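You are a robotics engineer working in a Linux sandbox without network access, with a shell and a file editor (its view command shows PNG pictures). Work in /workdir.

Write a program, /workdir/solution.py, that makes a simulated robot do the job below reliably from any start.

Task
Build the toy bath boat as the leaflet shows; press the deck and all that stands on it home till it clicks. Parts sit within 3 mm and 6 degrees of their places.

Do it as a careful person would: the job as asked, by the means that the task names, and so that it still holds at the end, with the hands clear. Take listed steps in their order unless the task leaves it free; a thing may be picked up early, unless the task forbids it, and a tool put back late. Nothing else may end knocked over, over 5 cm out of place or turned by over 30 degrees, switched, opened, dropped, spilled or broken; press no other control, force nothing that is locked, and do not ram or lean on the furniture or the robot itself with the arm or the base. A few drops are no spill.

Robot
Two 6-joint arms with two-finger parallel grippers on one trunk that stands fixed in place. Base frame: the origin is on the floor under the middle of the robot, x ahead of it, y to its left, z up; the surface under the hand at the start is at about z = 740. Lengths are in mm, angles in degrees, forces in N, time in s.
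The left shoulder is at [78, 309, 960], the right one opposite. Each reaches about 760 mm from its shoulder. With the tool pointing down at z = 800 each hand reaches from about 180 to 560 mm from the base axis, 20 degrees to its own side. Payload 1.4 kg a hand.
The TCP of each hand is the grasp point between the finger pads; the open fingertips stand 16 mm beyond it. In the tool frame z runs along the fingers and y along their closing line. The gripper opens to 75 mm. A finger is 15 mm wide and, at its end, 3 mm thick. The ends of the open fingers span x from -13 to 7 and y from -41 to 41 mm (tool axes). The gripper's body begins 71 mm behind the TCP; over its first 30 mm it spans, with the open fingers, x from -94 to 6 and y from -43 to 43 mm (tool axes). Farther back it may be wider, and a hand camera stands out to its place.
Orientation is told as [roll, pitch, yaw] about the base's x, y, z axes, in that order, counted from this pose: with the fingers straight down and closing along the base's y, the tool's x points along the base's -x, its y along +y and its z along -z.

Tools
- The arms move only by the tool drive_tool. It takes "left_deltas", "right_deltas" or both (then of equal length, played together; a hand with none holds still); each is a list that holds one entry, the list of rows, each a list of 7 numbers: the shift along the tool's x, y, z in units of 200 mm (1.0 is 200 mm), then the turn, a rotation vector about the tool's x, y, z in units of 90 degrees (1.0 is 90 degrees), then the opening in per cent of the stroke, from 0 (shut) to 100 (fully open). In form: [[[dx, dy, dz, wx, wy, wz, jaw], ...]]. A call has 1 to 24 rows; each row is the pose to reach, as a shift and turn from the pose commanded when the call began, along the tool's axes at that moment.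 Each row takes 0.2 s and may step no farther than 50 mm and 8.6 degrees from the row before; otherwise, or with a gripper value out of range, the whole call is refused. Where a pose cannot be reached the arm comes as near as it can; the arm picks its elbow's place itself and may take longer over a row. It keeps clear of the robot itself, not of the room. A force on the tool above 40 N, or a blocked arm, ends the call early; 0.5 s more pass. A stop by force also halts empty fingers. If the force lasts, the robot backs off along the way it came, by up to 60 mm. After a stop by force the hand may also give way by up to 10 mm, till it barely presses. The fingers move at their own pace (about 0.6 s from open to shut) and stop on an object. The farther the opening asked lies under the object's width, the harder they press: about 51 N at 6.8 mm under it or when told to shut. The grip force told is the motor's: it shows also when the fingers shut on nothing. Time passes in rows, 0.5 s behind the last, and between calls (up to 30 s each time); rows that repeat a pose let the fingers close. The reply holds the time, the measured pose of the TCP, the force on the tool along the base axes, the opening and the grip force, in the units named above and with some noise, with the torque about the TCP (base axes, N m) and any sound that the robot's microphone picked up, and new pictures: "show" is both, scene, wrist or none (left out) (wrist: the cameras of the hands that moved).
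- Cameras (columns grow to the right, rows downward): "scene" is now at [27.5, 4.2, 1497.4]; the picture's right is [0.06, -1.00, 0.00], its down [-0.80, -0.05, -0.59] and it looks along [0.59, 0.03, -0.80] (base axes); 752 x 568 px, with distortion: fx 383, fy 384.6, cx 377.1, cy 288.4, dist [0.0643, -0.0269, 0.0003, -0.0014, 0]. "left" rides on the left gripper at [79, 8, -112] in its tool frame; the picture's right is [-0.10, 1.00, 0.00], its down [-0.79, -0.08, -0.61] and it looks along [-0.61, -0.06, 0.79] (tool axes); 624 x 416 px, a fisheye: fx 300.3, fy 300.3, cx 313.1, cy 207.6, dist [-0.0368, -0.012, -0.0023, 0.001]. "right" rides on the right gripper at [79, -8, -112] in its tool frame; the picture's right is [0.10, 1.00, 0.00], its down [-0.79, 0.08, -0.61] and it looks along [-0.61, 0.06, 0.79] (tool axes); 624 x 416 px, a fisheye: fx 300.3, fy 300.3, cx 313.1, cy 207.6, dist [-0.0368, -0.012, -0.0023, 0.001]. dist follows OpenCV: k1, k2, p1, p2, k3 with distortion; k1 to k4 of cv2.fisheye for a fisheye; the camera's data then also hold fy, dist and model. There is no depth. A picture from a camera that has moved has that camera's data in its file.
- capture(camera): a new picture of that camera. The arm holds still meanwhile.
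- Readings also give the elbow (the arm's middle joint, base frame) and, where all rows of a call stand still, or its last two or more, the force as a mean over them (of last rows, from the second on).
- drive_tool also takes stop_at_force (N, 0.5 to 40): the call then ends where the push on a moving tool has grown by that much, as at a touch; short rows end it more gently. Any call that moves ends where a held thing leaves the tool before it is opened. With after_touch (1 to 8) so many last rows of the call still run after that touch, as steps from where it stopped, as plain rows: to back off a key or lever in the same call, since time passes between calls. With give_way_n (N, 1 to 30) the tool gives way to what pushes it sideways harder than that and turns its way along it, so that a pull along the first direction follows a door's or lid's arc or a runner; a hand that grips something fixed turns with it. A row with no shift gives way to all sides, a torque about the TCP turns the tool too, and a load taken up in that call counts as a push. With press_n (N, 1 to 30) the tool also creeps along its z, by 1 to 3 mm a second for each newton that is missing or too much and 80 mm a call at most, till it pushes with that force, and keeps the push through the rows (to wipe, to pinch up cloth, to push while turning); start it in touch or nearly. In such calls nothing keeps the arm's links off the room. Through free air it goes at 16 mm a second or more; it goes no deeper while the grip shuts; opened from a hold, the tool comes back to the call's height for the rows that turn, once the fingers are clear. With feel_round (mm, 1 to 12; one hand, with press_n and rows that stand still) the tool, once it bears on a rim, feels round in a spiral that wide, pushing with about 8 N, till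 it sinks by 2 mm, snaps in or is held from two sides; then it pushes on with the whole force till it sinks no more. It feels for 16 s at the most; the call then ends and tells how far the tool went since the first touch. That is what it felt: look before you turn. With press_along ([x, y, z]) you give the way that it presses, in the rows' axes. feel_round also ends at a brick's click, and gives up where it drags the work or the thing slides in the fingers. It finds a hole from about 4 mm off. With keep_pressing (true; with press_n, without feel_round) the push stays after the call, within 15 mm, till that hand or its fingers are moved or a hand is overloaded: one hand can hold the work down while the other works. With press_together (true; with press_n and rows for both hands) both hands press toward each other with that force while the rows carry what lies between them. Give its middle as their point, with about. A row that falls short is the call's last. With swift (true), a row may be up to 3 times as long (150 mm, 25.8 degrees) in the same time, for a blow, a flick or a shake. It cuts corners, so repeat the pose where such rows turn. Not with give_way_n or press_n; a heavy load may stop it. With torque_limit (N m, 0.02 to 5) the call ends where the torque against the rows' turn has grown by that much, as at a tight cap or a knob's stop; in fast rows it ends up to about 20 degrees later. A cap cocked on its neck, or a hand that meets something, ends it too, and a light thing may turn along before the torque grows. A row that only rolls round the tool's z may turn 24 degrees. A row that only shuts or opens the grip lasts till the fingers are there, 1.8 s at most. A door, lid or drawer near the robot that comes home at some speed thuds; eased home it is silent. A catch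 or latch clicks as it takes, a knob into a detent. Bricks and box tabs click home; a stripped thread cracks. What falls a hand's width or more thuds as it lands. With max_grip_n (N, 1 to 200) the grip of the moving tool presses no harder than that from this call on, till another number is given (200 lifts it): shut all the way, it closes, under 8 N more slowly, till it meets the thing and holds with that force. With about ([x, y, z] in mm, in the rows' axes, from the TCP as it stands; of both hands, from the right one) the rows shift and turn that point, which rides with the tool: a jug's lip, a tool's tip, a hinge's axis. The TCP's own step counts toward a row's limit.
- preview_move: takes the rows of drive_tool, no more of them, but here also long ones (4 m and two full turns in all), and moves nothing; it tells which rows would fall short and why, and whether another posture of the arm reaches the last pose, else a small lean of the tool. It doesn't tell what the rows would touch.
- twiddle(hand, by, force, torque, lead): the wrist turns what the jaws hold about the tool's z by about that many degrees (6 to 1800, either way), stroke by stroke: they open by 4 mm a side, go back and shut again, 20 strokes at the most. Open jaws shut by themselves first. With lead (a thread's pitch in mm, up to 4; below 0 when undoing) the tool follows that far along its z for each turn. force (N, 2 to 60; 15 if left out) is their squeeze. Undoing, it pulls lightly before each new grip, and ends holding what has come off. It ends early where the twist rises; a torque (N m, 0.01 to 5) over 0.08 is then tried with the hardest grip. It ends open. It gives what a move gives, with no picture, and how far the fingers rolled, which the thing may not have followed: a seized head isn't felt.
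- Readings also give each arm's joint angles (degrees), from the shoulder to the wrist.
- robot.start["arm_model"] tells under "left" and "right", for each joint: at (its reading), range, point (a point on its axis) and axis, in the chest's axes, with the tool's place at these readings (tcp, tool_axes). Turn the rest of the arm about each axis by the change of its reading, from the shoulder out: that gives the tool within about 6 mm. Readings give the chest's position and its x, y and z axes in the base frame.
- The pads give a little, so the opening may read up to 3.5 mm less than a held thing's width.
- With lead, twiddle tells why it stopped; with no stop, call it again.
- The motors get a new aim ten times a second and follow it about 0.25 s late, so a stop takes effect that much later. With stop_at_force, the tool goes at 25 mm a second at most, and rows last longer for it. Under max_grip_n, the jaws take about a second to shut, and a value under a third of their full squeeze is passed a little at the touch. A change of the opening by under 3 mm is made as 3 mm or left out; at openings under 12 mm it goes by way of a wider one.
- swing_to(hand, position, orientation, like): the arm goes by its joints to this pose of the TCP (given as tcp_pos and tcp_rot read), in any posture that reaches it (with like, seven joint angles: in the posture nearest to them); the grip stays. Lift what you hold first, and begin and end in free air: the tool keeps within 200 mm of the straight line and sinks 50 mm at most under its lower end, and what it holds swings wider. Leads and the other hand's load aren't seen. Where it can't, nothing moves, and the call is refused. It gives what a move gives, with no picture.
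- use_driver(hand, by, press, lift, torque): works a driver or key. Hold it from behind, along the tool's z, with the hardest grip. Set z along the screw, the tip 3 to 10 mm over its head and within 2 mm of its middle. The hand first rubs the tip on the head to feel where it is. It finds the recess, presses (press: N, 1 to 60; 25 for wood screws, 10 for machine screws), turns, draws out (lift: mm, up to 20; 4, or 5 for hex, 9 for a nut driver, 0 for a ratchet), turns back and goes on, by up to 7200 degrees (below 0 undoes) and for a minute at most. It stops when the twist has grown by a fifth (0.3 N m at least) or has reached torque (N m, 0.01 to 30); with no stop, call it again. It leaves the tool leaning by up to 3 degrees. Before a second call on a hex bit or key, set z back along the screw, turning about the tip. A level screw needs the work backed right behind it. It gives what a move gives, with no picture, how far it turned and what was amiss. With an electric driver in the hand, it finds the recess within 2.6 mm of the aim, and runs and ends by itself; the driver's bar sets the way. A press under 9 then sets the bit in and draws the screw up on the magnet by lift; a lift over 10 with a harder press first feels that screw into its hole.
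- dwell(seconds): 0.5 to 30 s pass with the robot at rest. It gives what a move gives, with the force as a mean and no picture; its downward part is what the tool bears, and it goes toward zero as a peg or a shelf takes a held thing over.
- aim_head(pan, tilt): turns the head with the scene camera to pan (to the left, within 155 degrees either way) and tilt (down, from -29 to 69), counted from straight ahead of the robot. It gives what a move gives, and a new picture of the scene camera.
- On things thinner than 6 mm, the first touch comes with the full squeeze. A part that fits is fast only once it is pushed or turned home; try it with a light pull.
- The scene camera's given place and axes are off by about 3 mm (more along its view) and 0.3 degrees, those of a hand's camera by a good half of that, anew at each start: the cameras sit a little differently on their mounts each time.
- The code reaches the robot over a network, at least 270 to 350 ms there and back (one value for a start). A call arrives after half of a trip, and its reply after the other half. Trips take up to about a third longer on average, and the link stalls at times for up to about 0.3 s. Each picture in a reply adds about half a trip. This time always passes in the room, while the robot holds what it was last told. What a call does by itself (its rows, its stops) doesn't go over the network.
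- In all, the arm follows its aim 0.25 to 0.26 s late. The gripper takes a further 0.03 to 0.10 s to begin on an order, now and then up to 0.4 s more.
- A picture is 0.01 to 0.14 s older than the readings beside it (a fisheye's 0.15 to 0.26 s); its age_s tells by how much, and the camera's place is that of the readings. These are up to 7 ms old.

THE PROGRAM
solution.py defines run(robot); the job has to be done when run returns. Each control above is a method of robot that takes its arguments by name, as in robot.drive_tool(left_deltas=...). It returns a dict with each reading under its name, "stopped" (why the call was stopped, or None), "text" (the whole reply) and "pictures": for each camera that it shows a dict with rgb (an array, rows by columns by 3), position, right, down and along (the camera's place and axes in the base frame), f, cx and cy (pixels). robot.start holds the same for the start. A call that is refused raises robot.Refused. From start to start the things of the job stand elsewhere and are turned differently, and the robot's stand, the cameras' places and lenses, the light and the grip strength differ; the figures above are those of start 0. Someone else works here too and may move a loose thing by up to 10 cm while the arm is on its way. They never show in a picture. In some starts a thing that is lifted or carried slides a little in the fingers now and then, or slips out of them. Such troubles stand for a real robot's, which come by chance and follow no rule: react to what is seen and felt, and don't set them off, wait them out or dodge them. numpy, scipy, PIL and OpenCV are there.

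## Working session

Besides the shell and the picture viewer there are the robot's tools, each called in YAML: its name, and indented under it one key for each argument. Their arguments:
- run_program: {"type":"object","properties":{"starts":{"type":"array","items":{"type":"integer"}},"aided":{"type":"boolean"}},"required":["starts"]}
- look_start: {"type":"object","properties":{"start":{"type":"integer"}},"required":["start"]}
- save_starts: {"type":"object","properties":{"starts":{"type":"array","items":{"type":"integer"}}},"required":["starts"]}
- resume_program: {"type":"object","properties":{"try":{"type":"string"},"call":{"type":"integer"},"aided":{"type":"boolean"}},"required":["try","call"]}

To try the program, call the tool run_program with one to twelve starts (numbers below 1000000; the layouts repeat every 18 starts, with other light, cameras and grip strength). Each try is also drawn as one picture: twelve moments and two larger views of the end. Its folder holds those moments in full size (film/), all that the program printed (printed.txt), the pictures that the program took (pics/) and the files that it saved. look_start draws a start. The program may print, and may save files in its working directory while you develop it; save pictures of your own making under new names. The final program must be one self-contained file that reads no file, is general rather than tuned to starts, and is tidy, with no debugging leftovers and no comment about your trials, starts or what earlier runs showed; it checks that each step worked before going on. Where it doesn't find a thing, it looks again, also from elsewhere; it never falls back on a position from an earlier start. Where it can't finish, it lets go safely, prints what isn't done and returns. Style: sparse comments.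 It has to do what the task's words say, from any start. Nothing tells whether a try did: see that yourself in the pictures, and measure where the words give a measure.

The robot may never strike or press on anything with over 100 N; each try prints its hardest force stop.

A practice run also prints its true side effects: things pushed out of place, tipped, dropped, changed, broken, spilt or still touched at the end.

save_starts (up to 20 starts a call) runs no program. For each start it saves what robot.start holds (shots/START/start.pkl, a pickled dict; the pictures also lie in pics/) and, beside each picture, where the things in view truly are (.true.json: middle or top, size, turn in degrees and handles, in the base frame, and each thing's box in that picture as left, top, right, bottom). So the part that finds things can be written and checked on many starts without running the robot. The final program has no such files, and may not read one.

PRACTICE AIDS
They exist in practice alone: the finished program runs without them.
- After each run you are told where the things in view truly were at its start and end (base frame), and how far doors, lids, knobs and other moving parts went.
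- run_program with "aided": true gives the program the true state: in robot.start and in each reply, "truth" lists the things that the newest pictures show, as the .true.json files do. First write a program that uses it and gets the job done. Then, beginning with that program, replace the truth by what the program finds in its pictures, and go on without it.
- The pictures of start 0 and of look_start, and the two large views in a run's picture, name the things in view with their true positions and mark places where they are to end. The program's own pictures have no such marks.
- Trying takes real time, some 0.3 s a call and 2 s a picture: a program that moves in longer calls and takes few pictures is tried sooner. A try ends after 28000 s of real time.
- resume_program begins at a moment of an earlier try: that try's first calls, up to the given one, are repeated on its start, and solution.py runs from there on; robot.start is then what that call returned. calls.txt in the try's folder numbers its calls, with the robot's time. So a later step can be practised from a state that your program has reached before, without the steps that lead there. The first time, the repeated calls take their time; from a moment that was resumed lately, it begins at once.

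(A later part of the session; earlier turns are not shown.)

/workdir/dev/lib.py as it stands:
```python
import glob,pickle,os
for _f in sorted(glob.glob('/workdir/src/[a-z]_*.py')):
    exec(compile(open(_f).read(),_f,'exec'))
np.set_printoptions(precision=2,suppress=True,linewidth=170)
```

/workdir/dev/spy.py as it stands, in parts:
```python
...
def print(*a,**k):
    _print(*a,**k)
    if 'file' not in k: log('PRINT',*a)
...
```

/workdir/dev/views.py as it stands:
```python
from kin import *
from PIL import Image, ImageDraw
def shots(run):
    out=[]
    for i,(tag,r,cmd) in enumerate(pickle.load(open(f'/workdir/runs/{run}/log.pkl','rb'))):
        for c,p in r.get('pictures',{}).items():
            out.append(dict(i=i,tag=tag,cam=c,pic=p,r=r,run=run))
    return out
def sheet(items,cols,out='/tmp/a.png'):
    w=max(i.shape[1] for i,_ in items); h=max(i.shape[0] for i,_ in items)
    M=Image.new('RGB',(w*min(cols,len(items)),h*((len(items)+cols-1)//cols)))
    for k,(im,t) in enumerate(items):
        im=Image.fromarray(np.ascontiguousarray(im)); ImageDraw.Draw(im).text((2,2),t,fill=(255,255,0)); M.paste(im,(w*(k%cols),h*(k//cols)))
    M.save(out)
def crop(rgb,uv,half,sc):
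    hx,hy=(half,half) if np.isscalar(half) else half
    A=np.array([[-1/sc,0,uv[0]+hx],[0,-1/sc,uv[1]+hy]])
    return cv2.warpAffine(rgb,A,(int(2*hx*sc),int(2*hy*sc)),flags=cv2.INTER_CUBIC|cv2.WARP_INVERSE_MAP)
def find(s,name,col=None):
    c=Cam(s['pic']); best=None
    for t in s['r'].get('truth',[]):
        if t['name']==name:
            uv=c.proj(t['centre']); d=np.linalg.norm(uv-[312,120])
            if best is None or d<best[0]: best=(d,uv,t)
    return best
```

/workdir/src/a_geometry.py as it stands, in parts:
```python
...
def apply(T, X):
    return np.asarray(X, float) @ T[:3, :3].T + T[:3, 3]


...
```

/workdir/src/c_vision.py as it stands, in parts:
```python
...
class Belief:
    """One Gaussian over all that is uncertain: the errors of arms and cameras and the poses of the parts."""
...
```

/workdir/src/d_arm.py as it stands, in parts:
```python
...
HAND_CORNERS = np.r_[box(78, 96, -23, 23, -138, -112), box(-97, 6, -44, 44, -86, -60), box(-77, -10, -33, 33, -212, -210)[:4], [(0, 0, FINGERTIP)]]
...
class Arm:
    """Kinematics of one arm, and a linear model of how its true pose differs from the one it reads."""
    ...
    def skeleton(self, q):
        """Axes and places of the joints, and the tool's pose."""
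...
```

```bash
cd /workdir && sed -n 380,450p runs/022_start63/log.txt | cut -c1-330; grep -B8 -A3 "leant" runs/016_start2/log.txt | cut -c1-300 | head -40
```

```text
  look 723 hand hull=1.0 stac*=0.5  held [ 1.   0.  -0.2 -0.  -0.5  0. ] sd[0.3 0.2 0.4 0.6 0.5 0.5] true-est [-5.5  2.7  0.5] tilt 90 yaw -164.0/-176
  width 16.6
  look 726 hand hull=0.6 stac*=0.7  held [ 1.   0.  -0.3 -0.  -0.5  0.1] sd[0.3 0.1 0.4 0.6 0.4 0.4] true-est [-5.   2.8  0.7] tilt 88 yaw -170.0/-177
  settle 728 miss 1.3
  lower 734 left 1.7 F[-1.   0.4  7.8] lead[  1.2   0.9 -10. ] 
  look 737 hand hull=0.7 
INSPECT stack call 737 [ 350.6 -201.4  748.9]
  look 739 hand hull=1.0 
  found 739 stack [ 350.4 -201.4  748.9] up [ 1.   0.1 -0. ] support 0.92  true-est [-4.4  3.4  0.1] tilt 90 yaw 180.0/179
PICK stack call 739 t=1175.1 right at[ 350.4 -201.4  748.9] z-axis[-0.  -0.5 -0.9] q[ 40.  51.  98.  52. 113. -46.] hold(0, 0, 35) pad(0.4, 0.0, 10.5) open 30.0 -> [ 350. -200.  740.] up[0. 0. 1.] q[ -6.  28. 135.  15.  30. -87.]
  look 741 hand hull=1.0 
  settle 744 miss 1.9
  look 745 hand hull=1.0 
   !! call 746 None ['the right forearm leant on something, up to 5 N']
   !! call 747 None ['the right forearm leant on something, up to 9 N']
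   !! call 748 None ['the right forearm leant on something, up to 11 N']
   !! call 749 None ['the right forearm leant on something, up to 11 N']
   !! call 750 None ['the right forearm leant on something, up to 9 N']
   !! call 751 None ['the right forearm leant on something, up to 11 N']
   !! call 752 None ['the right forearm leant on something, up to 10 N']
   !! call 753 None ['the right forearm leant on something, up to 10 N']
   !! call 754 None ['the right forearm leant on something, up to 10 N']
  settle 754 miss 11.5
PRINT Setback: something is in the right hand's way
   !! call 755 None ['the right forearm leant on something, up to 10 N']
STEP fore stack call 757 t 1204.7
  look 758 scene hull=0.7 boll=0.3 boll=0.2 
INSPECT stack call 758 [ 350.5 -201.4  748.8]
  look 760 hand hull=1.0 
  found 760 stack [ 351.3 -201.5  748.8] up [ 1.   0.1 -0. ] support 1.0  true-est [-4.3  3.5  0.2] tilt 90 yaw 179.0/178
PICK stack call 760 t=1211.3 right at[ 351.3 -201.5  748.8] z-axis[-0.  -0.5 -0.9] q[ 39.  51.  97.  53. 112. -45.] hold(0, 0, 35) pad(0.4, 0.0, 10.5) open 30.0 -> [ 350. -200.  740.] up[0. 0. 1.] q[ -6.  28. 135.  15.  30. -87.]
  look 762 hand hull=1.0 
  settle 764 miss 0.8
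  look 765 hand hull=1.0 
   !! call 766 None ['the right forearm leant on something, up to 5 N']
   !! call 767 None ['the right forearm leant on something, up to 7 N']
   !! call 768 None ['the right forearm leant on something, up to 8 N']
   !! call 769 None ['the right forearm leant on something, up to 7 N']
   !! call 770 None ['the right forearm leant on something, up to 6 N']
   !! call 771 None ['the right forearm leant on something, up to 7 N']
   !! call 772 None ['the right forearm leant on something, up to 7 N']
   !! call 773 None ['the right forearm leant on something, up to 6 N']
   !! call 774 None ['the right forearm leant on something, up to 5 N']
  settle 774 miss 14.0
PRINT Setback: something is in the right hand's way
   !! call 775 None ['the right forearm leant on something, up to 5 N']
STEP fore stack call 777 t 1240.9
  look 778 scene hull=0.8 boll=0.3 boll=0.3 stac=0.3 
  found 778 stack [ 358.8 -200.4  748.9] up [ 1.   0.1 -0. ] support 0.81  true-est [-3.8  1.4  0.1] tilt 90 yaw -2.0/178
INSPECT stack call 778 [ 358.8 -200.4  748.9]
  look 780 hand hull=1.0 
  found 780 stack [ 359.7 -201.7  748.9] up [ 1.   0.1 -0. ] support 1.0  true-est [-4.7  2.7  0.1] tilt 90 yaw -2.0/177
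PICK stack call 780 t=1247.9 right at[ 359.7 -201.7  748.9] z-axis[-0.  -0.5 -0.9] q[ 38.  53.  94.  54. 112. -45.] hold(0, 0, 35) pad(0.4, 0.0, 10.5) open 30.0 -> [ 350. -200.  740.] up[0. 0. 1.] q[ -6.  28. 135.  15.  30. -87.]
  look 782 hand hull=0.9 
  settle 784 miss 0.8
  look 785 hand hull=1.0 
  settle 788 miss 0.6
  look 791 hand hull=1.0 stac*=0.7  held [0.1 0.  0.8 0.1 0.  0. ] sd[0.2 0.2 0.3 0.6 0.6 0.5] true-est [-5.1  3.2 -0.2] tilt 90 yaw -2.0/177
  width 16.3
  look 794 hand hull=1.0 stac*=0.9  held [ 2.1 -0.2 -1.5  0.2  3.3 -0.1] sd[0.5 0.2 0.6 0.6 1.8 0.5] true-est [-4.4  5.8 -0.5] tilt 1 yaw -60.0/-105
  settle 796 miss 0.6
  lower 802 left 2.0 F[-3.4 -2.4  7.8] lead[ 3.  -2.1 -9.1] 
  look 805 hand hull=1.0 
INSPECT stack call 805 [ 350.5 -196.5  760.1]
  look 807 hand hull=1.0 
  found 807 stack [ 350.6 -196.   760.1] up [-0. -0.  1.] support 0.75  true-est [-4.6  4.  -0.1] tilt 0 yaw -61.0/-106
PICK stack call 807 t=1290.3 right at[ 350.6 -196.   760.1] z-axis[ 0.  0. -1.] q[ 26.  29. 117.  34.  90. -48.] hold(0, 0, 35) pad(0.0, 0.0, 5.5) open 30.0 -> [351.9  -2.4 815.4] up[-0. -0.  1.] q[41. 43. 74. 63. 90. 44.]
  look 809 hand hull=0.9 
  settle 810 miss 1.1
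  look 811 hand hull=0.9 
  settle 814 miss 0.5
  look 677 hand hull=0.1 axle=0.1 whee=0.3 
  settle 679 miss 1.5
  look 680 hand hull=0.3 axle=0.1 deck=0.4 whee=0.4 mast=0.5 
  settle 683 miss 0.9
  look 686 hand hull=0.3 axle=0.1 deck=0.3 stac*=0.8 whee=0.2 mast=0.5  held [ 1.   0.2 -0.1 -0.3 -0.3 -0.1] sd[0.7 0.3 0.9 0.5 0.4 0.5] true-est [-6.5 -0.4  0.2] tilt 90 yaw 120.0/-62
  width 16.8
  look 690 hand hull=0.8 axle=0.2 boll=0.4 boll=0.3 stac*=0.5  held [ 1.   0.2 -0.  -0.2 -0.2 -0.1] sd[0.7 0.2 0.8 0.5 0.4 0.5] true-est [-6.2 -0.2 -1.2] tilt 1 yaw -176.0/165
  settle 692 miss 1.2
   !! call 697 None ['the right wrist leant on something, up to 4 N']
  lower 697 left 3.2 F[0.9 2.4 0.7] lead[-2.8 -4.1 -9.4] 
  look 700 hand hull=0.9 axle=0.1 boll=0.4 boll=0.3 
INSPECT stack call 700 [352.5 162.9 760. ]
```

```bash
cd /workdir && cat dev/spy.py; sed -n 735,760p runs/022_start63/calls.txt | cut -c1-300; ls runs/022_start63 | head -20
```

```text
# development harness
import pickle,os,time
np.set_printoptions(precision=1,suppress=True,linewidth=190)
NAMES={'red boat hull':'hull','beige boat deck':'deck','white cabin':'cabin','blue wheelhouse':'wheelhouse','red roof':'roof','black bollard':'bollard','yellow smokestack':'stack','white mast':'mast','blue pennant':'pennant','orange life ring':'ring','green beacon':'beacon','steel ballast block':'ballast','green paddle axle':'axle'}
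LOG=None
def log(*a):
    global LOG
    if LOG is None: LOG=open('log.txt','w')
    print(*a,file=LOG,flush=True)
_print=print
def print(*a,**k):
    _print(*a,**k)
    if 'file' not in k: log('PRINT',*a)
class Spy:
    def __init__(s,robot): s.r=robot; s.start=robot.start; s.Refused=robot.Refused; s.n=0; s.truth=[]; s.pic=None; s.t=0; s.npic=0
    def __getattr__(s,k):
        def f(**kw):
            r=getattr(s.r,k)(**kw); s.n+=1; s.t=r.get('time_s',s.t)
            if r.get('pictures'): s.pic=list(r['pictures'].values())[0]; s.truth=r.get('truth',[]); s.npic=s.n; spy_moved(s)
            ex=[l for l in r.get('text','').split('\n') if l and not l.startswith(('time_s','left_','right_','chest','head','left joints','right joints')) and k=='drive_tool']
            if ex or r.get('stopped'): log(f'   !! call {s.n}',r.get('stopped'),ex)
            return r
        return f
SEENAT={}; TOUCHED=set()
def spy_moved(s):
    for k in {NAMES.get(t['name'],t['name']) for t in s.truth}:
        C=[np.array(t['centre'],float) for t in s.truth if NAMES.get(t['name'],t['name'])==k]; L=SEENAT.setdefault(k,[]); n=2 if k in('bollard','ring','stack') else 1
        new=[c for c in C if all(np.linalg.norm(c-p)>8 for p in L)]
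        for c in new:
            if len(L)>=n and k not in TOUCHED: log(f'MOVED {k} call {s.n} to {c} from {min(L,key=lambda p:np.linalg.norm(c-p))}')
        if len(C)==n: L[:]=C
        else:
            L[:]=[next((c for c in C if np.linalg.norm(c-p)<=8),p) for p in L]+new
def spy_overlay(view,rgb,outlines,sc=2):
    im=cv2.resize(rgb,None,fx=sc,fy=sc,interpolation=cv2.INTER_CUBIC)
    for o in outlines:
        for p,w,er,tr in zip((view.project(o.place())+.5)*sc-.5,o.weight,o.errors(),o.trust):
            cv2.circle(im,tuple(np.round(p*16).astype(int)),13,(0,255,0) if w>0.3*tr and abs(er)<0.8 else (255,255,0) if w>0.3*tr else (255,0,255),-1,cv2.LINE_AA,4)
    return im[::-1,::-1] if view.lens.fisheye else im
def spy_wrap(cls,name,after=None,before=None):
    f=getattr(cls,name)
    def g(self,*a,**k):
        if before: before(self,*a,**k)
        r=f(self,*a,**k)
        if after: after(self,r,*a,**k)
        return r
    setattr(cls,name,g)
def spy_true(s,p):
    t=[t for t in s.truth if NAMES.get(t['name'])==p.kind]
    if not t: return ''
    t=min(t,key=lambda t:np.linalg.norm(t['centre']-p.middle)); return f" true-est {t['centre']-p.middle} tilt {t['tilt']} yaw {t['yaw']}/{heading(p.T[:3,0]):.0f}"
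def spy_match(rig,r,view,parts=None):
    s=rig.robot
    if parts and parts[0].state in('held','fitted'): return
    os.makedirs('ov',exist_ok=True); known=rig.known
    cv2.imwrite(f'ov/{s.npic:04d}.jpg',spy_overlay(view,s.pic['rgb'],[Outline(view,p,known).match(2) for p in known if p.support is not None])[:,:,::-1],[1,85])
    if parts: log(f'  found {s.npic}',parts[0].kind,parts[0].middle,f'up {parts[0].T[2,:3]} support',parts[0].support and round(parts[0].support,2),spy_true(s,parts[0])); return
    txt=''
    for p in known:
        if p.state=='held': txt=f' held {gap(p.frame.T,inv(p.grasp.T))*[1,1,1,57,57,57]} sd{np.sqrt(np.diag(p.frame.cov()))*[1,1,1,57,57,57]}'+spy_true(s,p)
    log(f'  look {s.npic} {"hand" if view.lens.fisheye else "scene"}',' '.join(f'{p.kind[:4]}{"*" if p.state=="held" else ""}={p.support:.1f}' for p in known if p.support is not None and (p.support<.5 or p.state=='held' or p.kind=='hull')),txt)
spy_wrap(Rig,'match',spy_match)
spy_wrap(Rig,'settle',lambda rig,r,*a,**k:log(f'  settle {rig.robot.n} miss {r:.1f}'))
SPY={}
def spy_state(arm):
    p=arm.load; name=SPY.get('name')
    return f"F{arm.force} lead{gap(arm.aim,arm.reading)[:3]} "+(f"at{gap(inv(SPY['job'].seat(name))@p.T@inv(SPY['alike']),np.eye(4))*[1,1,1,57,57,57]}" if name and p else '')
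spy_wrap(Rig,'lower',lambda rig,r,arm,T:log(f'  lower {rig.robot.n} left {arm.hand.T[2,3]-T[2,3]:.1f}',spy_state(arm)))
spy_wrap(Rig,'press',lambda rig,r,arm,f:log(f'  press {rig.robot.n} {f}',spy_state(arm)))
def spy_pick(job,part,move):
    SPY['name']=None; T=part.T@move.grasp.T; TOUCHED.clear(); TOUCHED.update([part.kind]+(['bollard','ring','stack'] if 0 else []))
    log(f'PICK {part.kind} call {job.rig.robot.n} t={job.rig.robot.t} {move.arm.name} at{part.middle} z-axis{T[:3,2]} q{move.arm.joints(T).round()} hold{move.grasp.hold.middle} pad{move.grasp.pad} open {move.opening} -> {move.goal[:3,3]} up{move.goal[2,:3]} q{move.arm.joints(move.goal@move.grasp.T).round()}')
spy_wrap(Job,'pick',lambda job,r,part,move:log(f'  width {move.arm.width}'),spy_pick)
def spy_drag(job,part,arm,T,stroke): log(f'DRAG {part.kind} call {job.rig.robot.n} {arm.name} at{part.middle} tool{T[:3,3]} z-axis{T[:3,2]} q{arm.joints(T).round()} stroke{stroke}')
spy_wrap(Job,'drag',None,spy_drag)
def spy_fit(job,name,part,move): SPY.update(job=job,name=name,alike=inv(job.seat(name))@move.goal); log('FIT',name)
def spy_fitted(job,r,name,part,move): SPY['name']=None; log(f"DONE {name} support {part.support}",spy_true(job.rig.robot,part),'hull',spy_true(job.rig.robot,job.rig.hull))
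spy_wrap(Job,'fit',spy_fitted,spy_fit)
spy_wrap(Scout,'inspect',None,lambda sc,part:log(f'INSPECT {part.kind} call {sc.rig.robot.n} {part.middle}'))
def truth_pose(t):
    n=NAMES[t['name']]; shape=SHAPES[n]
    R=rot('z',t['yaw']) if t['tilt']==0 else rot('z',t['yaw']+180)@rot('y',-90) if n!='pennant' else rot('z',t['yaw'])@rot('x',90)@rot('z',8.6)
    T=resting(shape,R,np.array(t['centre']))
    if n=='mast': T[2,3]+=10
    return T
_run=run
def run(robot):
    t=time.process_time(); _run(Spy(robot)); log('cpu',time.process_time()-t)
spy_wrap(Finder,'misfits',lambda f,r,rivals:f.view.lens.fisheye and log('  rivals',f.kind,[f'{s.score:.2f}/{m/r.min():.2f}/{apart(f.kind,s.T,rivals[0].T):.0f}' for s,m in zip(rivals,r)]))
def spy_frames(rig): return [rig.head,rig.head.parent]+[f for a in rig.arms for f in (a.hand,a.mount)]+[p.frame for p in rig.parts]
def spy_save(job,name):
    rig=job.rig; F=spy_frames(rig); os.makedirs('state',exist_ok=True); log('STEP',name,'call',rig.robot.n,'t',rig.robot.t)
    d=dict(x=rig.belief.x,P=rig.belief.P,frames=[(f.base,f.gain,F.index(f.parent) if f.parent else None) for f in F],site=job.site,
      parts=[(p.state,p.fallen,p.origin) for p in rig.parts],fitted={k:rig.parts.index(p) for k,p in job.fitted.items()},
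      arms=[{k:getattr(a,k) for k in ('q','reading','aim','width','force','jaw','squeeze','parked','adrift')} for a in rig.arms],name=name)
    pickle.dump(d,open(f'state/{rig.robot.n}.pkl','wb'))
def spy_load(job,f):
    d=pickle.load(open(f,'rb')); rig=job.rig; F=spy_frames(rig); rig.belief.x,rig.belief.P,job.site=d['x'],d['P'],d['site']
    for fr,(b,g,p) in zip(F,d['frames']): fr.base,fr.gain,fr.parent=b,g,None if p is None else F[p]
    for p,s in zip(rig.parts,d['parts']): p.state,p.fallen,p.origin=s
    job.fitted={k:rig.parts[i] for k,i in d['fitted'].items()}
    for a,s in zip(rig.arms,d['arms']): a.__dict__.update(s)
    return d['name']
spy_wrap(Job,'add',None,spy_save)
735 1169.1 s drive_tool
736 1170.9 s drive_tool
737 1171.2 s capture
738 1175.1 s drive_tool
739 1175.3 s capture
740 1181.3 s drive_tool
741 1181.6 s capture
742 1183.1 s drive_tool
743 1184.1 s drive_tool
744 1185.1 s drive_tool
745 1185.4 s capture
746 1187.2 s drive_tool
747 1188.2 s drive_tool
748 1189.2 s drive_tool
749 1190.2 s drive_tool
750 1191.2 s drive_tool
751 1192.2 s drive_tool
752 1193.2 s drive_tool
753 1194.2 s drive_tool
754 1195.2 s drive_tool
755 1197.2 s drive_tool
756 1202.9 s drive_tool
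757 1204.7 s drive_tool
758 1205.0 s capture
759 1211.3 s drive_tool
760 1211.6 s capture
calls.txt
film
film.png
log.txt
ov
pics
printed.txt
solution.py
state
```

```bash
cd /workdir && ls runs/022_start63/pics | sed -n 1,400p | tr '\n' ' ' | cut -c1-1500; ls runs/022_start63/ov | tr '\n' ' ' | cut -c1-2500; cat dev/ov.py
```

```text
000_left.json 000_left.png 000_right.json 000_right.png 000_scene.json 000_scene.png 001_left.json 001_left.png 002_right.json 002_right.png 003_scene.json 003_scene.png 009_scene.json 009_scene.png 010_left.json 010_left.png 014_left.json 014_left.png 015_right.json 015_right.png 020_right.json 020_right.png 023_scene.json 023_scene.png 026_left.json 026_left.png 029_scene.json 029_scene.png 033_left.json 033_left.png 040_right.json 040_right.png 044_right.json 044_right.png 051_right.json 051_right.png 055_right.json 055_right.png 068_right.json 068_right.png 070_right.json 070_right.png 073_right.json 073_right.png 076_right.json 076_right.png 084_right.json 084_right.png 088_right.json 088_right.png 1001_left.json 1001_left.png 1004_scene.json 1004_scene.png 1007_right.json 1007_right.png 1009_right.json 1009_right.png 1012_right.json 1012_right.png 1018_right.json 1018_right.png 101_right.json 101_right.png 1021_right.json 1021_right.png 1032_right.json 1032_right.png 1034_right.json 1034_right.png 1036_right.json 1036_right.png 1039_right.json 1039_right.png 1047_right.json 1047_right.png 104_right.json 104_right.png 1051_right.json 1051_right.png 1055_right.json 1055_right.png 106_right.json 106_right.png 1074_right.json 1074_right.png 1077_scene.json 1077_scene.png 1079_right.json 1079_right.png 1081_right.json 1081_right.png 1084_right.json 1084_right.png 1094_right.json 1094_right.png 1097_right.json 1097_right.png 1109_right.json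 1109_right.png 1111_right.json 1111
0007.jpg 0008.jpg 0010.jpg 0011.jpg 0014.jpg 0016.jpg 0018.jpg 0020.jpg 0023.jpg 0028.jpg 0031.jpg 0037.jpg 0040.jpg 0051.jpg 0053.jpg 0055.jpg 0058.jpg 0065.jpg 0068.jpg 0080.jpg 0082.jpg 0084.jpg 0088.jpg 0094.jpg 0097.jpg 0108.jpg 0110.jpg 0115.jpg 0118.jpg 0124.jpg 0129.jpg 0141.jpg 0144.jpg 0148.jpg 0151.jpg 0156.jpg 0160.jpg 0171.jpg 0173.jpg 0176.jpg 0178.jpg 0180.jpg 0182.jpg 0190.jpg 0194.jpg 0200.jpg 0216.jpg 0219.jpg 0221.jpg 0223.jpg 0226.jpg 0236.jpg 0240.jpg 0246.jpg 0261.jpg 0281.jpg 0284.jpg 0287.jpg 0289.jpg 0292.jpg 0297.jpg 0301.jpg 0313.jpg 0315.jpg 0317.jpg 0320.jpg 0326.jpg 0331.jpg 0333.jpg 0338.jpg 0345.jpg 0362.jpg 0365.jpg 0368.jpg 0370.jpg 0373.jpg 0379.jpg 0384.jpg 0389.jpg 0401.jpg 0404.jpg 0406.jpg 0408.jpg 0411.jpg 0418.jpg 0422.jpg 0427.jpg 0446.jpg 0449.jpg 0452.jpg 0454.jpg 0456.jpg 0462.jpg 0466.jpg 0470.jpg 0495.jpg 0498.jpg 0500.jpg 0502.jpg 0505.jpg 0511.jpg 0516.jpg 0522.jpg 0550.jpg 0553.jpg 0555.jpg 0557.jpg 0561.jpg 0566.jpg 0570.jpg 0575.jpg 0593.jpg 0596.jpg 0599.jpg 0601.jpg 0604.jpg 0610.jpg 0613.jpg 0624.jpg 0626.jpg 0628.jpg 0631.jpg 0637.jpg 0640.jpg 0651.jpg 0653.jpg 0655.jpg 0658.jpg 0664.jpg 0668.jpg 0672.jpg 0702.jpg 0705.jpg 0708.jpg 0710.jpg 0713.jpg 0723.jpg 0726.jpg 0737.jpg 0739.jpg 0741.jpg 0745.jpg 0758.jpg 0760.jpg 0762.jpg 0765.jpg 0778.jpg 0780.jpg 0782.jpg 0785.jpg 0791.jpg 0794.jpg 0805.jpg 0807.jpg 0809.jpg 0811.jpg 0817.jpg 0822.jpg 0827.jpg 0852.jpg 0855.jpg 0857.jpg 0860.jpg 0863.jpg 0869.jpg 0872.jpg 0883.jpg 0885.jpg 0887.jpg 0890.jpg 0900.jpg 0905.jpg 0910.jpg 0925.jpg 0929.jpg 0946.jpg 0949.jpg 0952.jpg 0954.jpg 0957.jpg 0963.jpg 0966.jpg 0977.jpg 0979.jpg 0981.jpg 0984.jpg 0992.jpg 0996.jpg 1000.jpg 1018.jpg 1021.jpg 1023.jpg 1025.jpg 1028.jpg 1038.jpg 1041.jpg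 1053.jpg 1055.jpg 1057.jpg 1061.jpg 1067.jpg 1071.jpg 1075.jpg 1092.jpg 1095.jpg 1097.jpg 1099.jpg 1102.jpg 1109.jpg 1114.jpg 1119.jpg 1140.jpg 1143.jpg 1145.jpg 1147.jpg 1150.jpg 1155.jpg 1158.jpg 1170.jpg 1172.jpg 1174.jpg 1177.jpg 1188.jpg 1191.jpg 1202.jpg 1204.jpg 1206.jpg 1208.jpg 1217.jpg 1221.jpg 1226.jpg 1244.jpg 
import sys,cv2,numpy as np,glob
from views import sheet
run=glob.glob('/workdir/runs/'+sys.argv[1]+'*')[0]; box=eval(sys.argv[2]); it=[]
for n in sys.argv[3:]:
    im=cv2.imread(f'{run}/ov/{int(n):04d}.jpg')[:,:,::-1]
    it.append((im[box[1]:box[3],box[0]:box[2]] if box else im,n))
sheet(it,max(1,min(len(it),1900//it[0][0].shape[1])))
```

View /workdir/runs/022_start63/film.png

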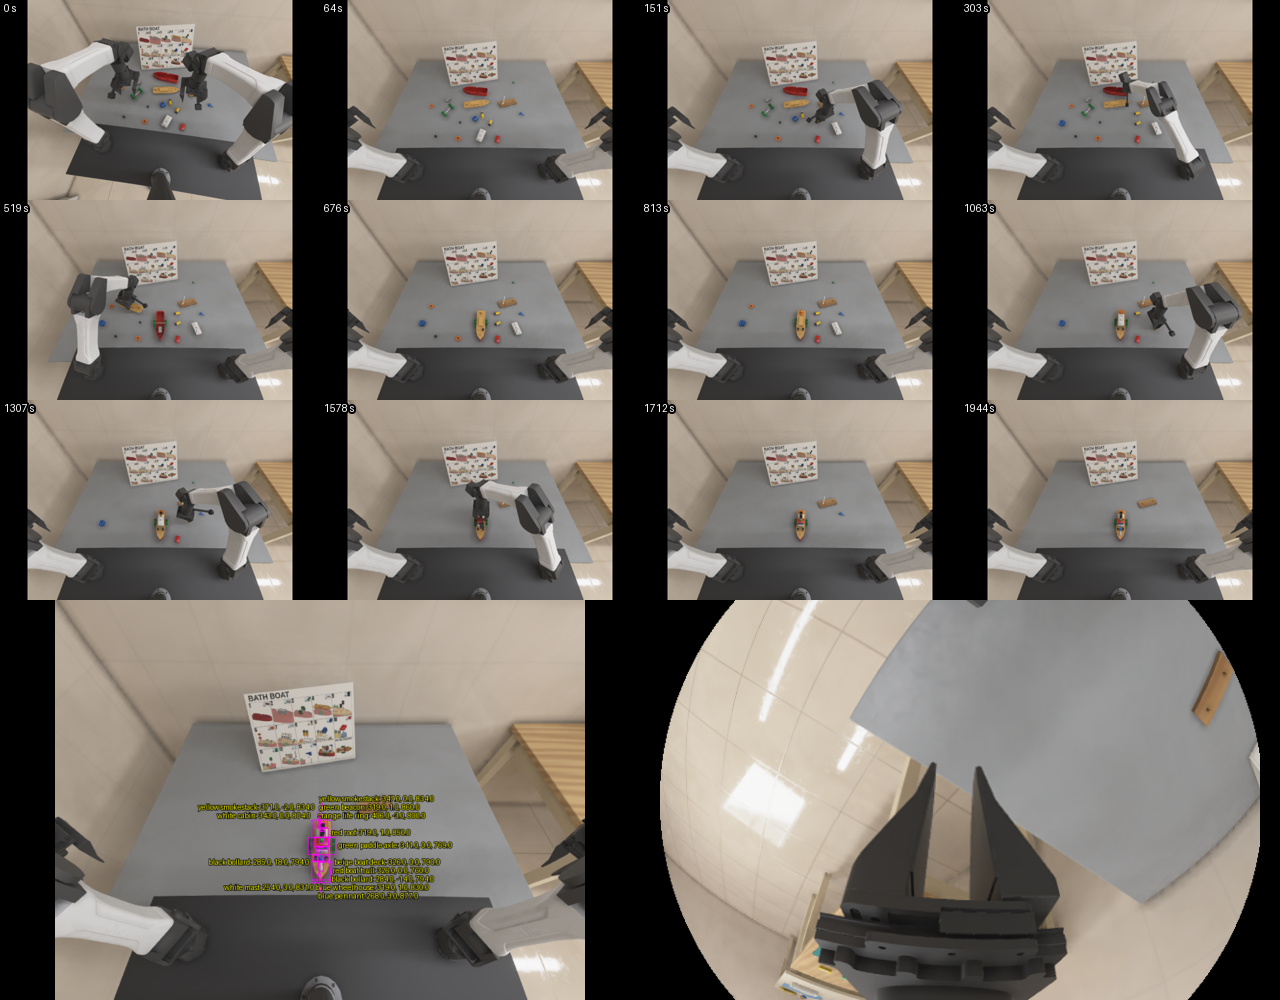

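```bash
cd /workdir/dev && cat > /tmp/t.py <<'E'
import sys; sys.path.insert(0,'/workdir/dev')
from lib import *
np.set_printoptions(precision=1,suppress=True)
b=Belief(); a=Arm('right',b)
for q in ([40,51,98,52,113,-46],[38,53,94,54,112,-45]):
    ax,pl,T=a.skeleton(np.array(q,float)); print(pl); print(T); print('corners',apply(T,HAND_CORNERS))
E
python /tmp/t.py; grep -n "PICK" ../runs/016_start2/log.txt | sed -n 1,40p | cut -c1-260 | grep -n "stack"; python ov.py 022_start63 None 741 745 765 785
```

```text
[[  60.  -300.   960. ]
 [  75.3 -287.1  960. ]
 [ 232.5 -155.3 1126.1]
 [ 368.5  -41.1  947. ]
 [ 348.2  -58.1  878. ]
 [ 348.2  -76.   847.9]]
[[   0.    -1.    -0.   348.2]
 [  -0.9   -0.    -0.5 -181. ]
 [   0.5    0.    -0.9  757.5]
 [   0.     0.     0.     1. ]]
corners [[ 371.9 -177.4  915.9]
 [ 372.  -192.8  925.1]
 [ 326.  -193.   925.3]
 [ 325.9 -177.6  916.1]
 [ 371.9 -190.7  893.6]
 [ 372.  -206.1  902.8]
 [ 326.  -206.3  903. ]
 [ 325.9 -190.9  893.8]
 [ 391.8  -53.5  781.7]
 [ 392.4 -142.   834.3]
 [ 304.4 -142.4  834.7]
 [ 303.8  -53.9  782. ]
 [ 391.8  -66.8  759.3]
 [ 392.4 -155.3  812. ]
 [ 304.4 -155.7  812.4]
 [ 303.8  -67.1  759.7]
 [ 381.1   -6.3  900.2]
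 [ 381.5  -63.8  934.5]
 [ 315.5  -64.1  934.8]
 [ 315.1   -6.6  900.5]
 [ 348.2 -188.9  744.2]]
[[  60.  -300.   960. ]
 [  75.8 -287.7  960. ]
 [ 241.9 -157.9 1118.9]
 [ 386.7  -44.7  946.1]
 [ 365.8  -61.1  877. ]
 [ 364.7  -78.6  846.7]]
[[  -0.    -1.    -0.   358.8]
 [  -0.9    0.1   -0.5 -182.2]
 [   0.5    0.    -0.9  755.1]
 [   0.     0.     0.     1. ]]
corners [[ 382.8 -181.9  913.4]
 [ 382.  -197.5  922.5]
 [ 336.1 -195.1  922.7]
 [ 336.9 -179.5  913.7]
 [ 382.  -194.9  890.9]
 [ 381.2 -210.4  900. ]
 [ 335.3 -208.1  900.2]
 [ 336.1 -192.5  891.2]
 [ 409.5  -57.7  780.7]
 [ 405.2 -146.7  832.3]
 [ 317.3 -142.2  832.8]
 [ 321.6  -53.1  781.2]
 [ 408.6  -70.7  758.2]
 [ 404.3 -159.7  809.8]
 [ 316.5 -155.2  810.3]
 [ 320.8  -66.1  758.7]
 [ 401.6  -11.4  899.8]
 [ 398.8  -69.3  933.4]
 [ 332.9  -65.9  933.8]
 [ 335.7   -8.   900.2]
 [ 358.3 -190.   741.7]]
1:27:PICK stack call 19 t=62.1 right at[454.9 -34.7 748.9] z-axis[ 0.7 -0.3 -0.7] q[ 46.  46.  99.  14. 131.  61.] hold(0, 0, 35) pad(0.4, 0.0, 10.5) open 30.0 -> [ 430. -200.  740.] up[0. 0. 1.] q[ -9.  45. 113.  24.  45.  88.]
16:338:PICK stack call 643 t=1091.2 left at[340.3 123.5 748.8] z-axis[-0.1 -0.3 -1. ] q[ 17.  32. 125.  22.  75.  95.] hold(0, 0, 24) pad(0.4, 0.0, 10.5) open 30.0 -> [367.3 170.  748.9] up[ 1.   0.1 -0. ] q[ 15.  44. 102.  45.  79.  44.]
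17:352:PICK stack call 672 t=1163.5 right at[350.6 161.9 748.9] z-axis[ 0.6  0.4 -0.7] q[ 64.  49.  98.  -6. 113.  25.] hold(0, 0, 35) pad(0.4, 0.0, 10.5) open 30.0 -> [350. 160. 740.] up[0. 0. 1.] q[  74.   68.   63.   41.  134. -102.]
18:367:PICK stack call 703 t=1228.8 left at[353.6 163.6 760. ] z-axis[-0. -0. -1.] q[ 24.  35. 108.  38.  90.   9.] hold(0, 0, 35) pad(0.0, 0.0, 5.5) open 30.0 -> [373.1   4.7 815.3] up[0. 0. 1.] q[40. 48. 66. 67. 90. 40.]
19:392:PICK stack call 752 t=1315.3 right at[ 429.8 -198.3  760. ] z-axis[ 0. -0. -1.] q[ 21.  42.  94.  44.  90. -52.] hold(0, 0, 35) pad(0.0, 0.0, 5.5) open 30.0 -> [349.1   4.6 815.2] up[ 0. -0.  1.] q[42. 45. 71. 64. 90. 42.]
```

View /tmp/a.png

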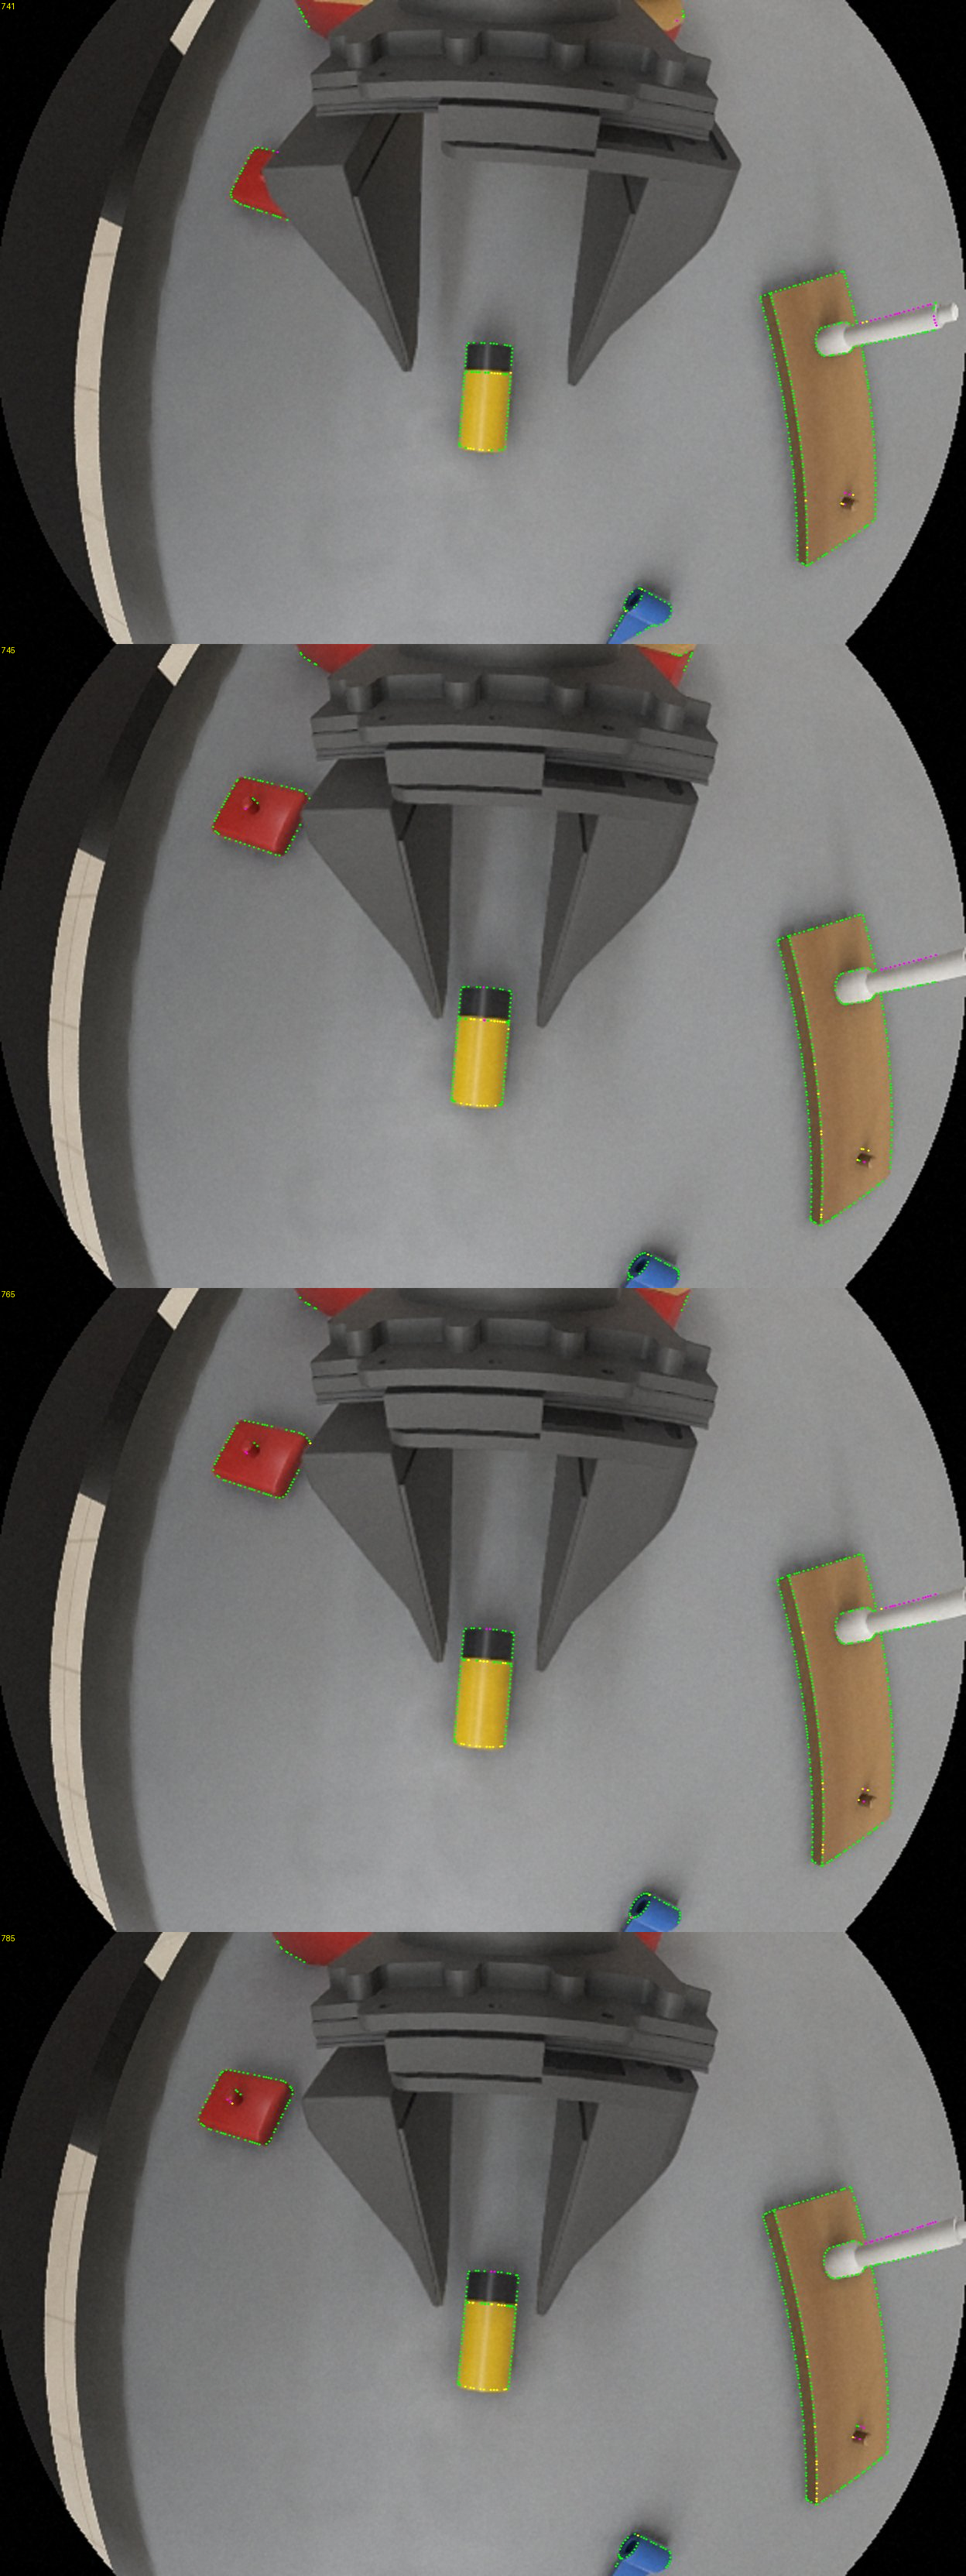

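```bash
cd /workdir/dev && cat data.py | head -40; cat views.py | head -40; ls ../runs | head -40; ls ../runs/005_start1 ../runs/005_start1/pics | head -80
```

```text
from lib import *
import glob,json
from views import sheet,crop
NAMES={'red boat hull':'hull','beige boat deck':'deck','white cabin':'cabin','blue wheelhouse':'wheelhouse','red roof':'roof','black bollard':'bollard','yellow smokestack':'stack','white mast':'mast','blue pennant':'pennant','orange life ring':'ring','green beacon':'beacon','steel ballast block':'ballast','green paddle axle':'axle'}
def load(pat='01[12]_*'):
    out=[]
    for f in sorted(glob.glob(f'/workdir/runs/{pat}/views.pkl')):
        for d in pickle.load(open(f,'rb')): d['start']=int(f.split('start')[1].split('/')[0]); out.append(d)
    return out
def view_of(d):
    return View(d['pic'],Frame(d['eye']),[Body(gripper(round(2*w)/2,s),Frame(T)) for T,w,s in d['hands']])
from kin import *
from PIL import Image, ImageDraw
def shots(run):
    out=[]
    for i,(tag,r,cmd) in enumerate(pickle.load(open(f'/workdir/runs/{run}/log.pkl','rb'))):
        for c,p in r.get('pictures',{}).items():
            out.append(dict(i=i,tag=tag,cam=c,pic=p,r=r,run=run))
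    return out
def sheet(items,cols,out='/tmp/a.png'):
    w=max(i.shape[1] for i,_ in items); h=max(i.shape[0] for i,_ in items)
    M=Image.new('RGB',(w*min(cols,len(items)),h*((len(items)+cols-1)//cols)))
    for k,(im,t) in enumerate(items):
        im=Image.fromarray(np.ascontiguousarray(im)); ImageDraw.Draw(im).text((2,2),t,fill=(255,255,0)); M.paste(im,(w*(k%cols),h*(k//cols)))
    M.save(out)
def crop(rgb,uv,half,sc):
    hx,hy=(half,half) if np.isscalar(half) else half
    A=np.array([[-1/sc,0,uv[0]+hx],[0,-1/sc,uv[1]+hy]])
    return cv2.warpAffine(rgb,A,(int(2*hx*sc),int(2*hy*sc)),flags=cv2.INTER_CUBIC|cv2.WARP_INVERSE_MAP)
def find(s,name,col=None):
    c=Cam(s['pic']); best=None
    for t in s['r'].get('truth',[]):
        if t['name']==name:
            uv=c.proj(t['centre']); d=np.linalg.norm(uv-[312,120])
            if best is None or d<best[0]: best=(d,uv,t)
    return best
002_start3
003_start6
004_start10
004_start16
005_start1
006_start1
007_start1
008_start1
009_start10
010_start10
011_start0
011_start1
011_start2
011_start3
011_start4
011_start5
011_start6
011_start7
011_start8
012_start10
012_start11
012_start2
012_start8
013_start11
014_start10
014_start11
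014_start13
014_start17
014_start6
014_start8
015_start11
016_start0
016_start10
016_start11
016_start2
016_start3
016_start8
017_start15
017_start21
017_start3
../runs/005_start1:
calls.txt
film
film.png
log.pkl
pics
printed.txt
solution.py

../runs/005_start1/pics:
000_left.json
000_left.png
000_right.json
000_right.png
000_scene.json
000_scene.png
065_left.json
065_left.png
067_left.json
067_left.png
068_right.json
068_right.png
070_left.json
070_left.png
071_right.json
071_right.png
072_left.json
072_left.png
074_right.json
074_right.png
075_left.json
075_left.png
076_right.json
076_right.png
078_left.json
078_left.png
079_right.json
079_right.png
081_left.json
081_left.png
082_right.json
082_right.png
```

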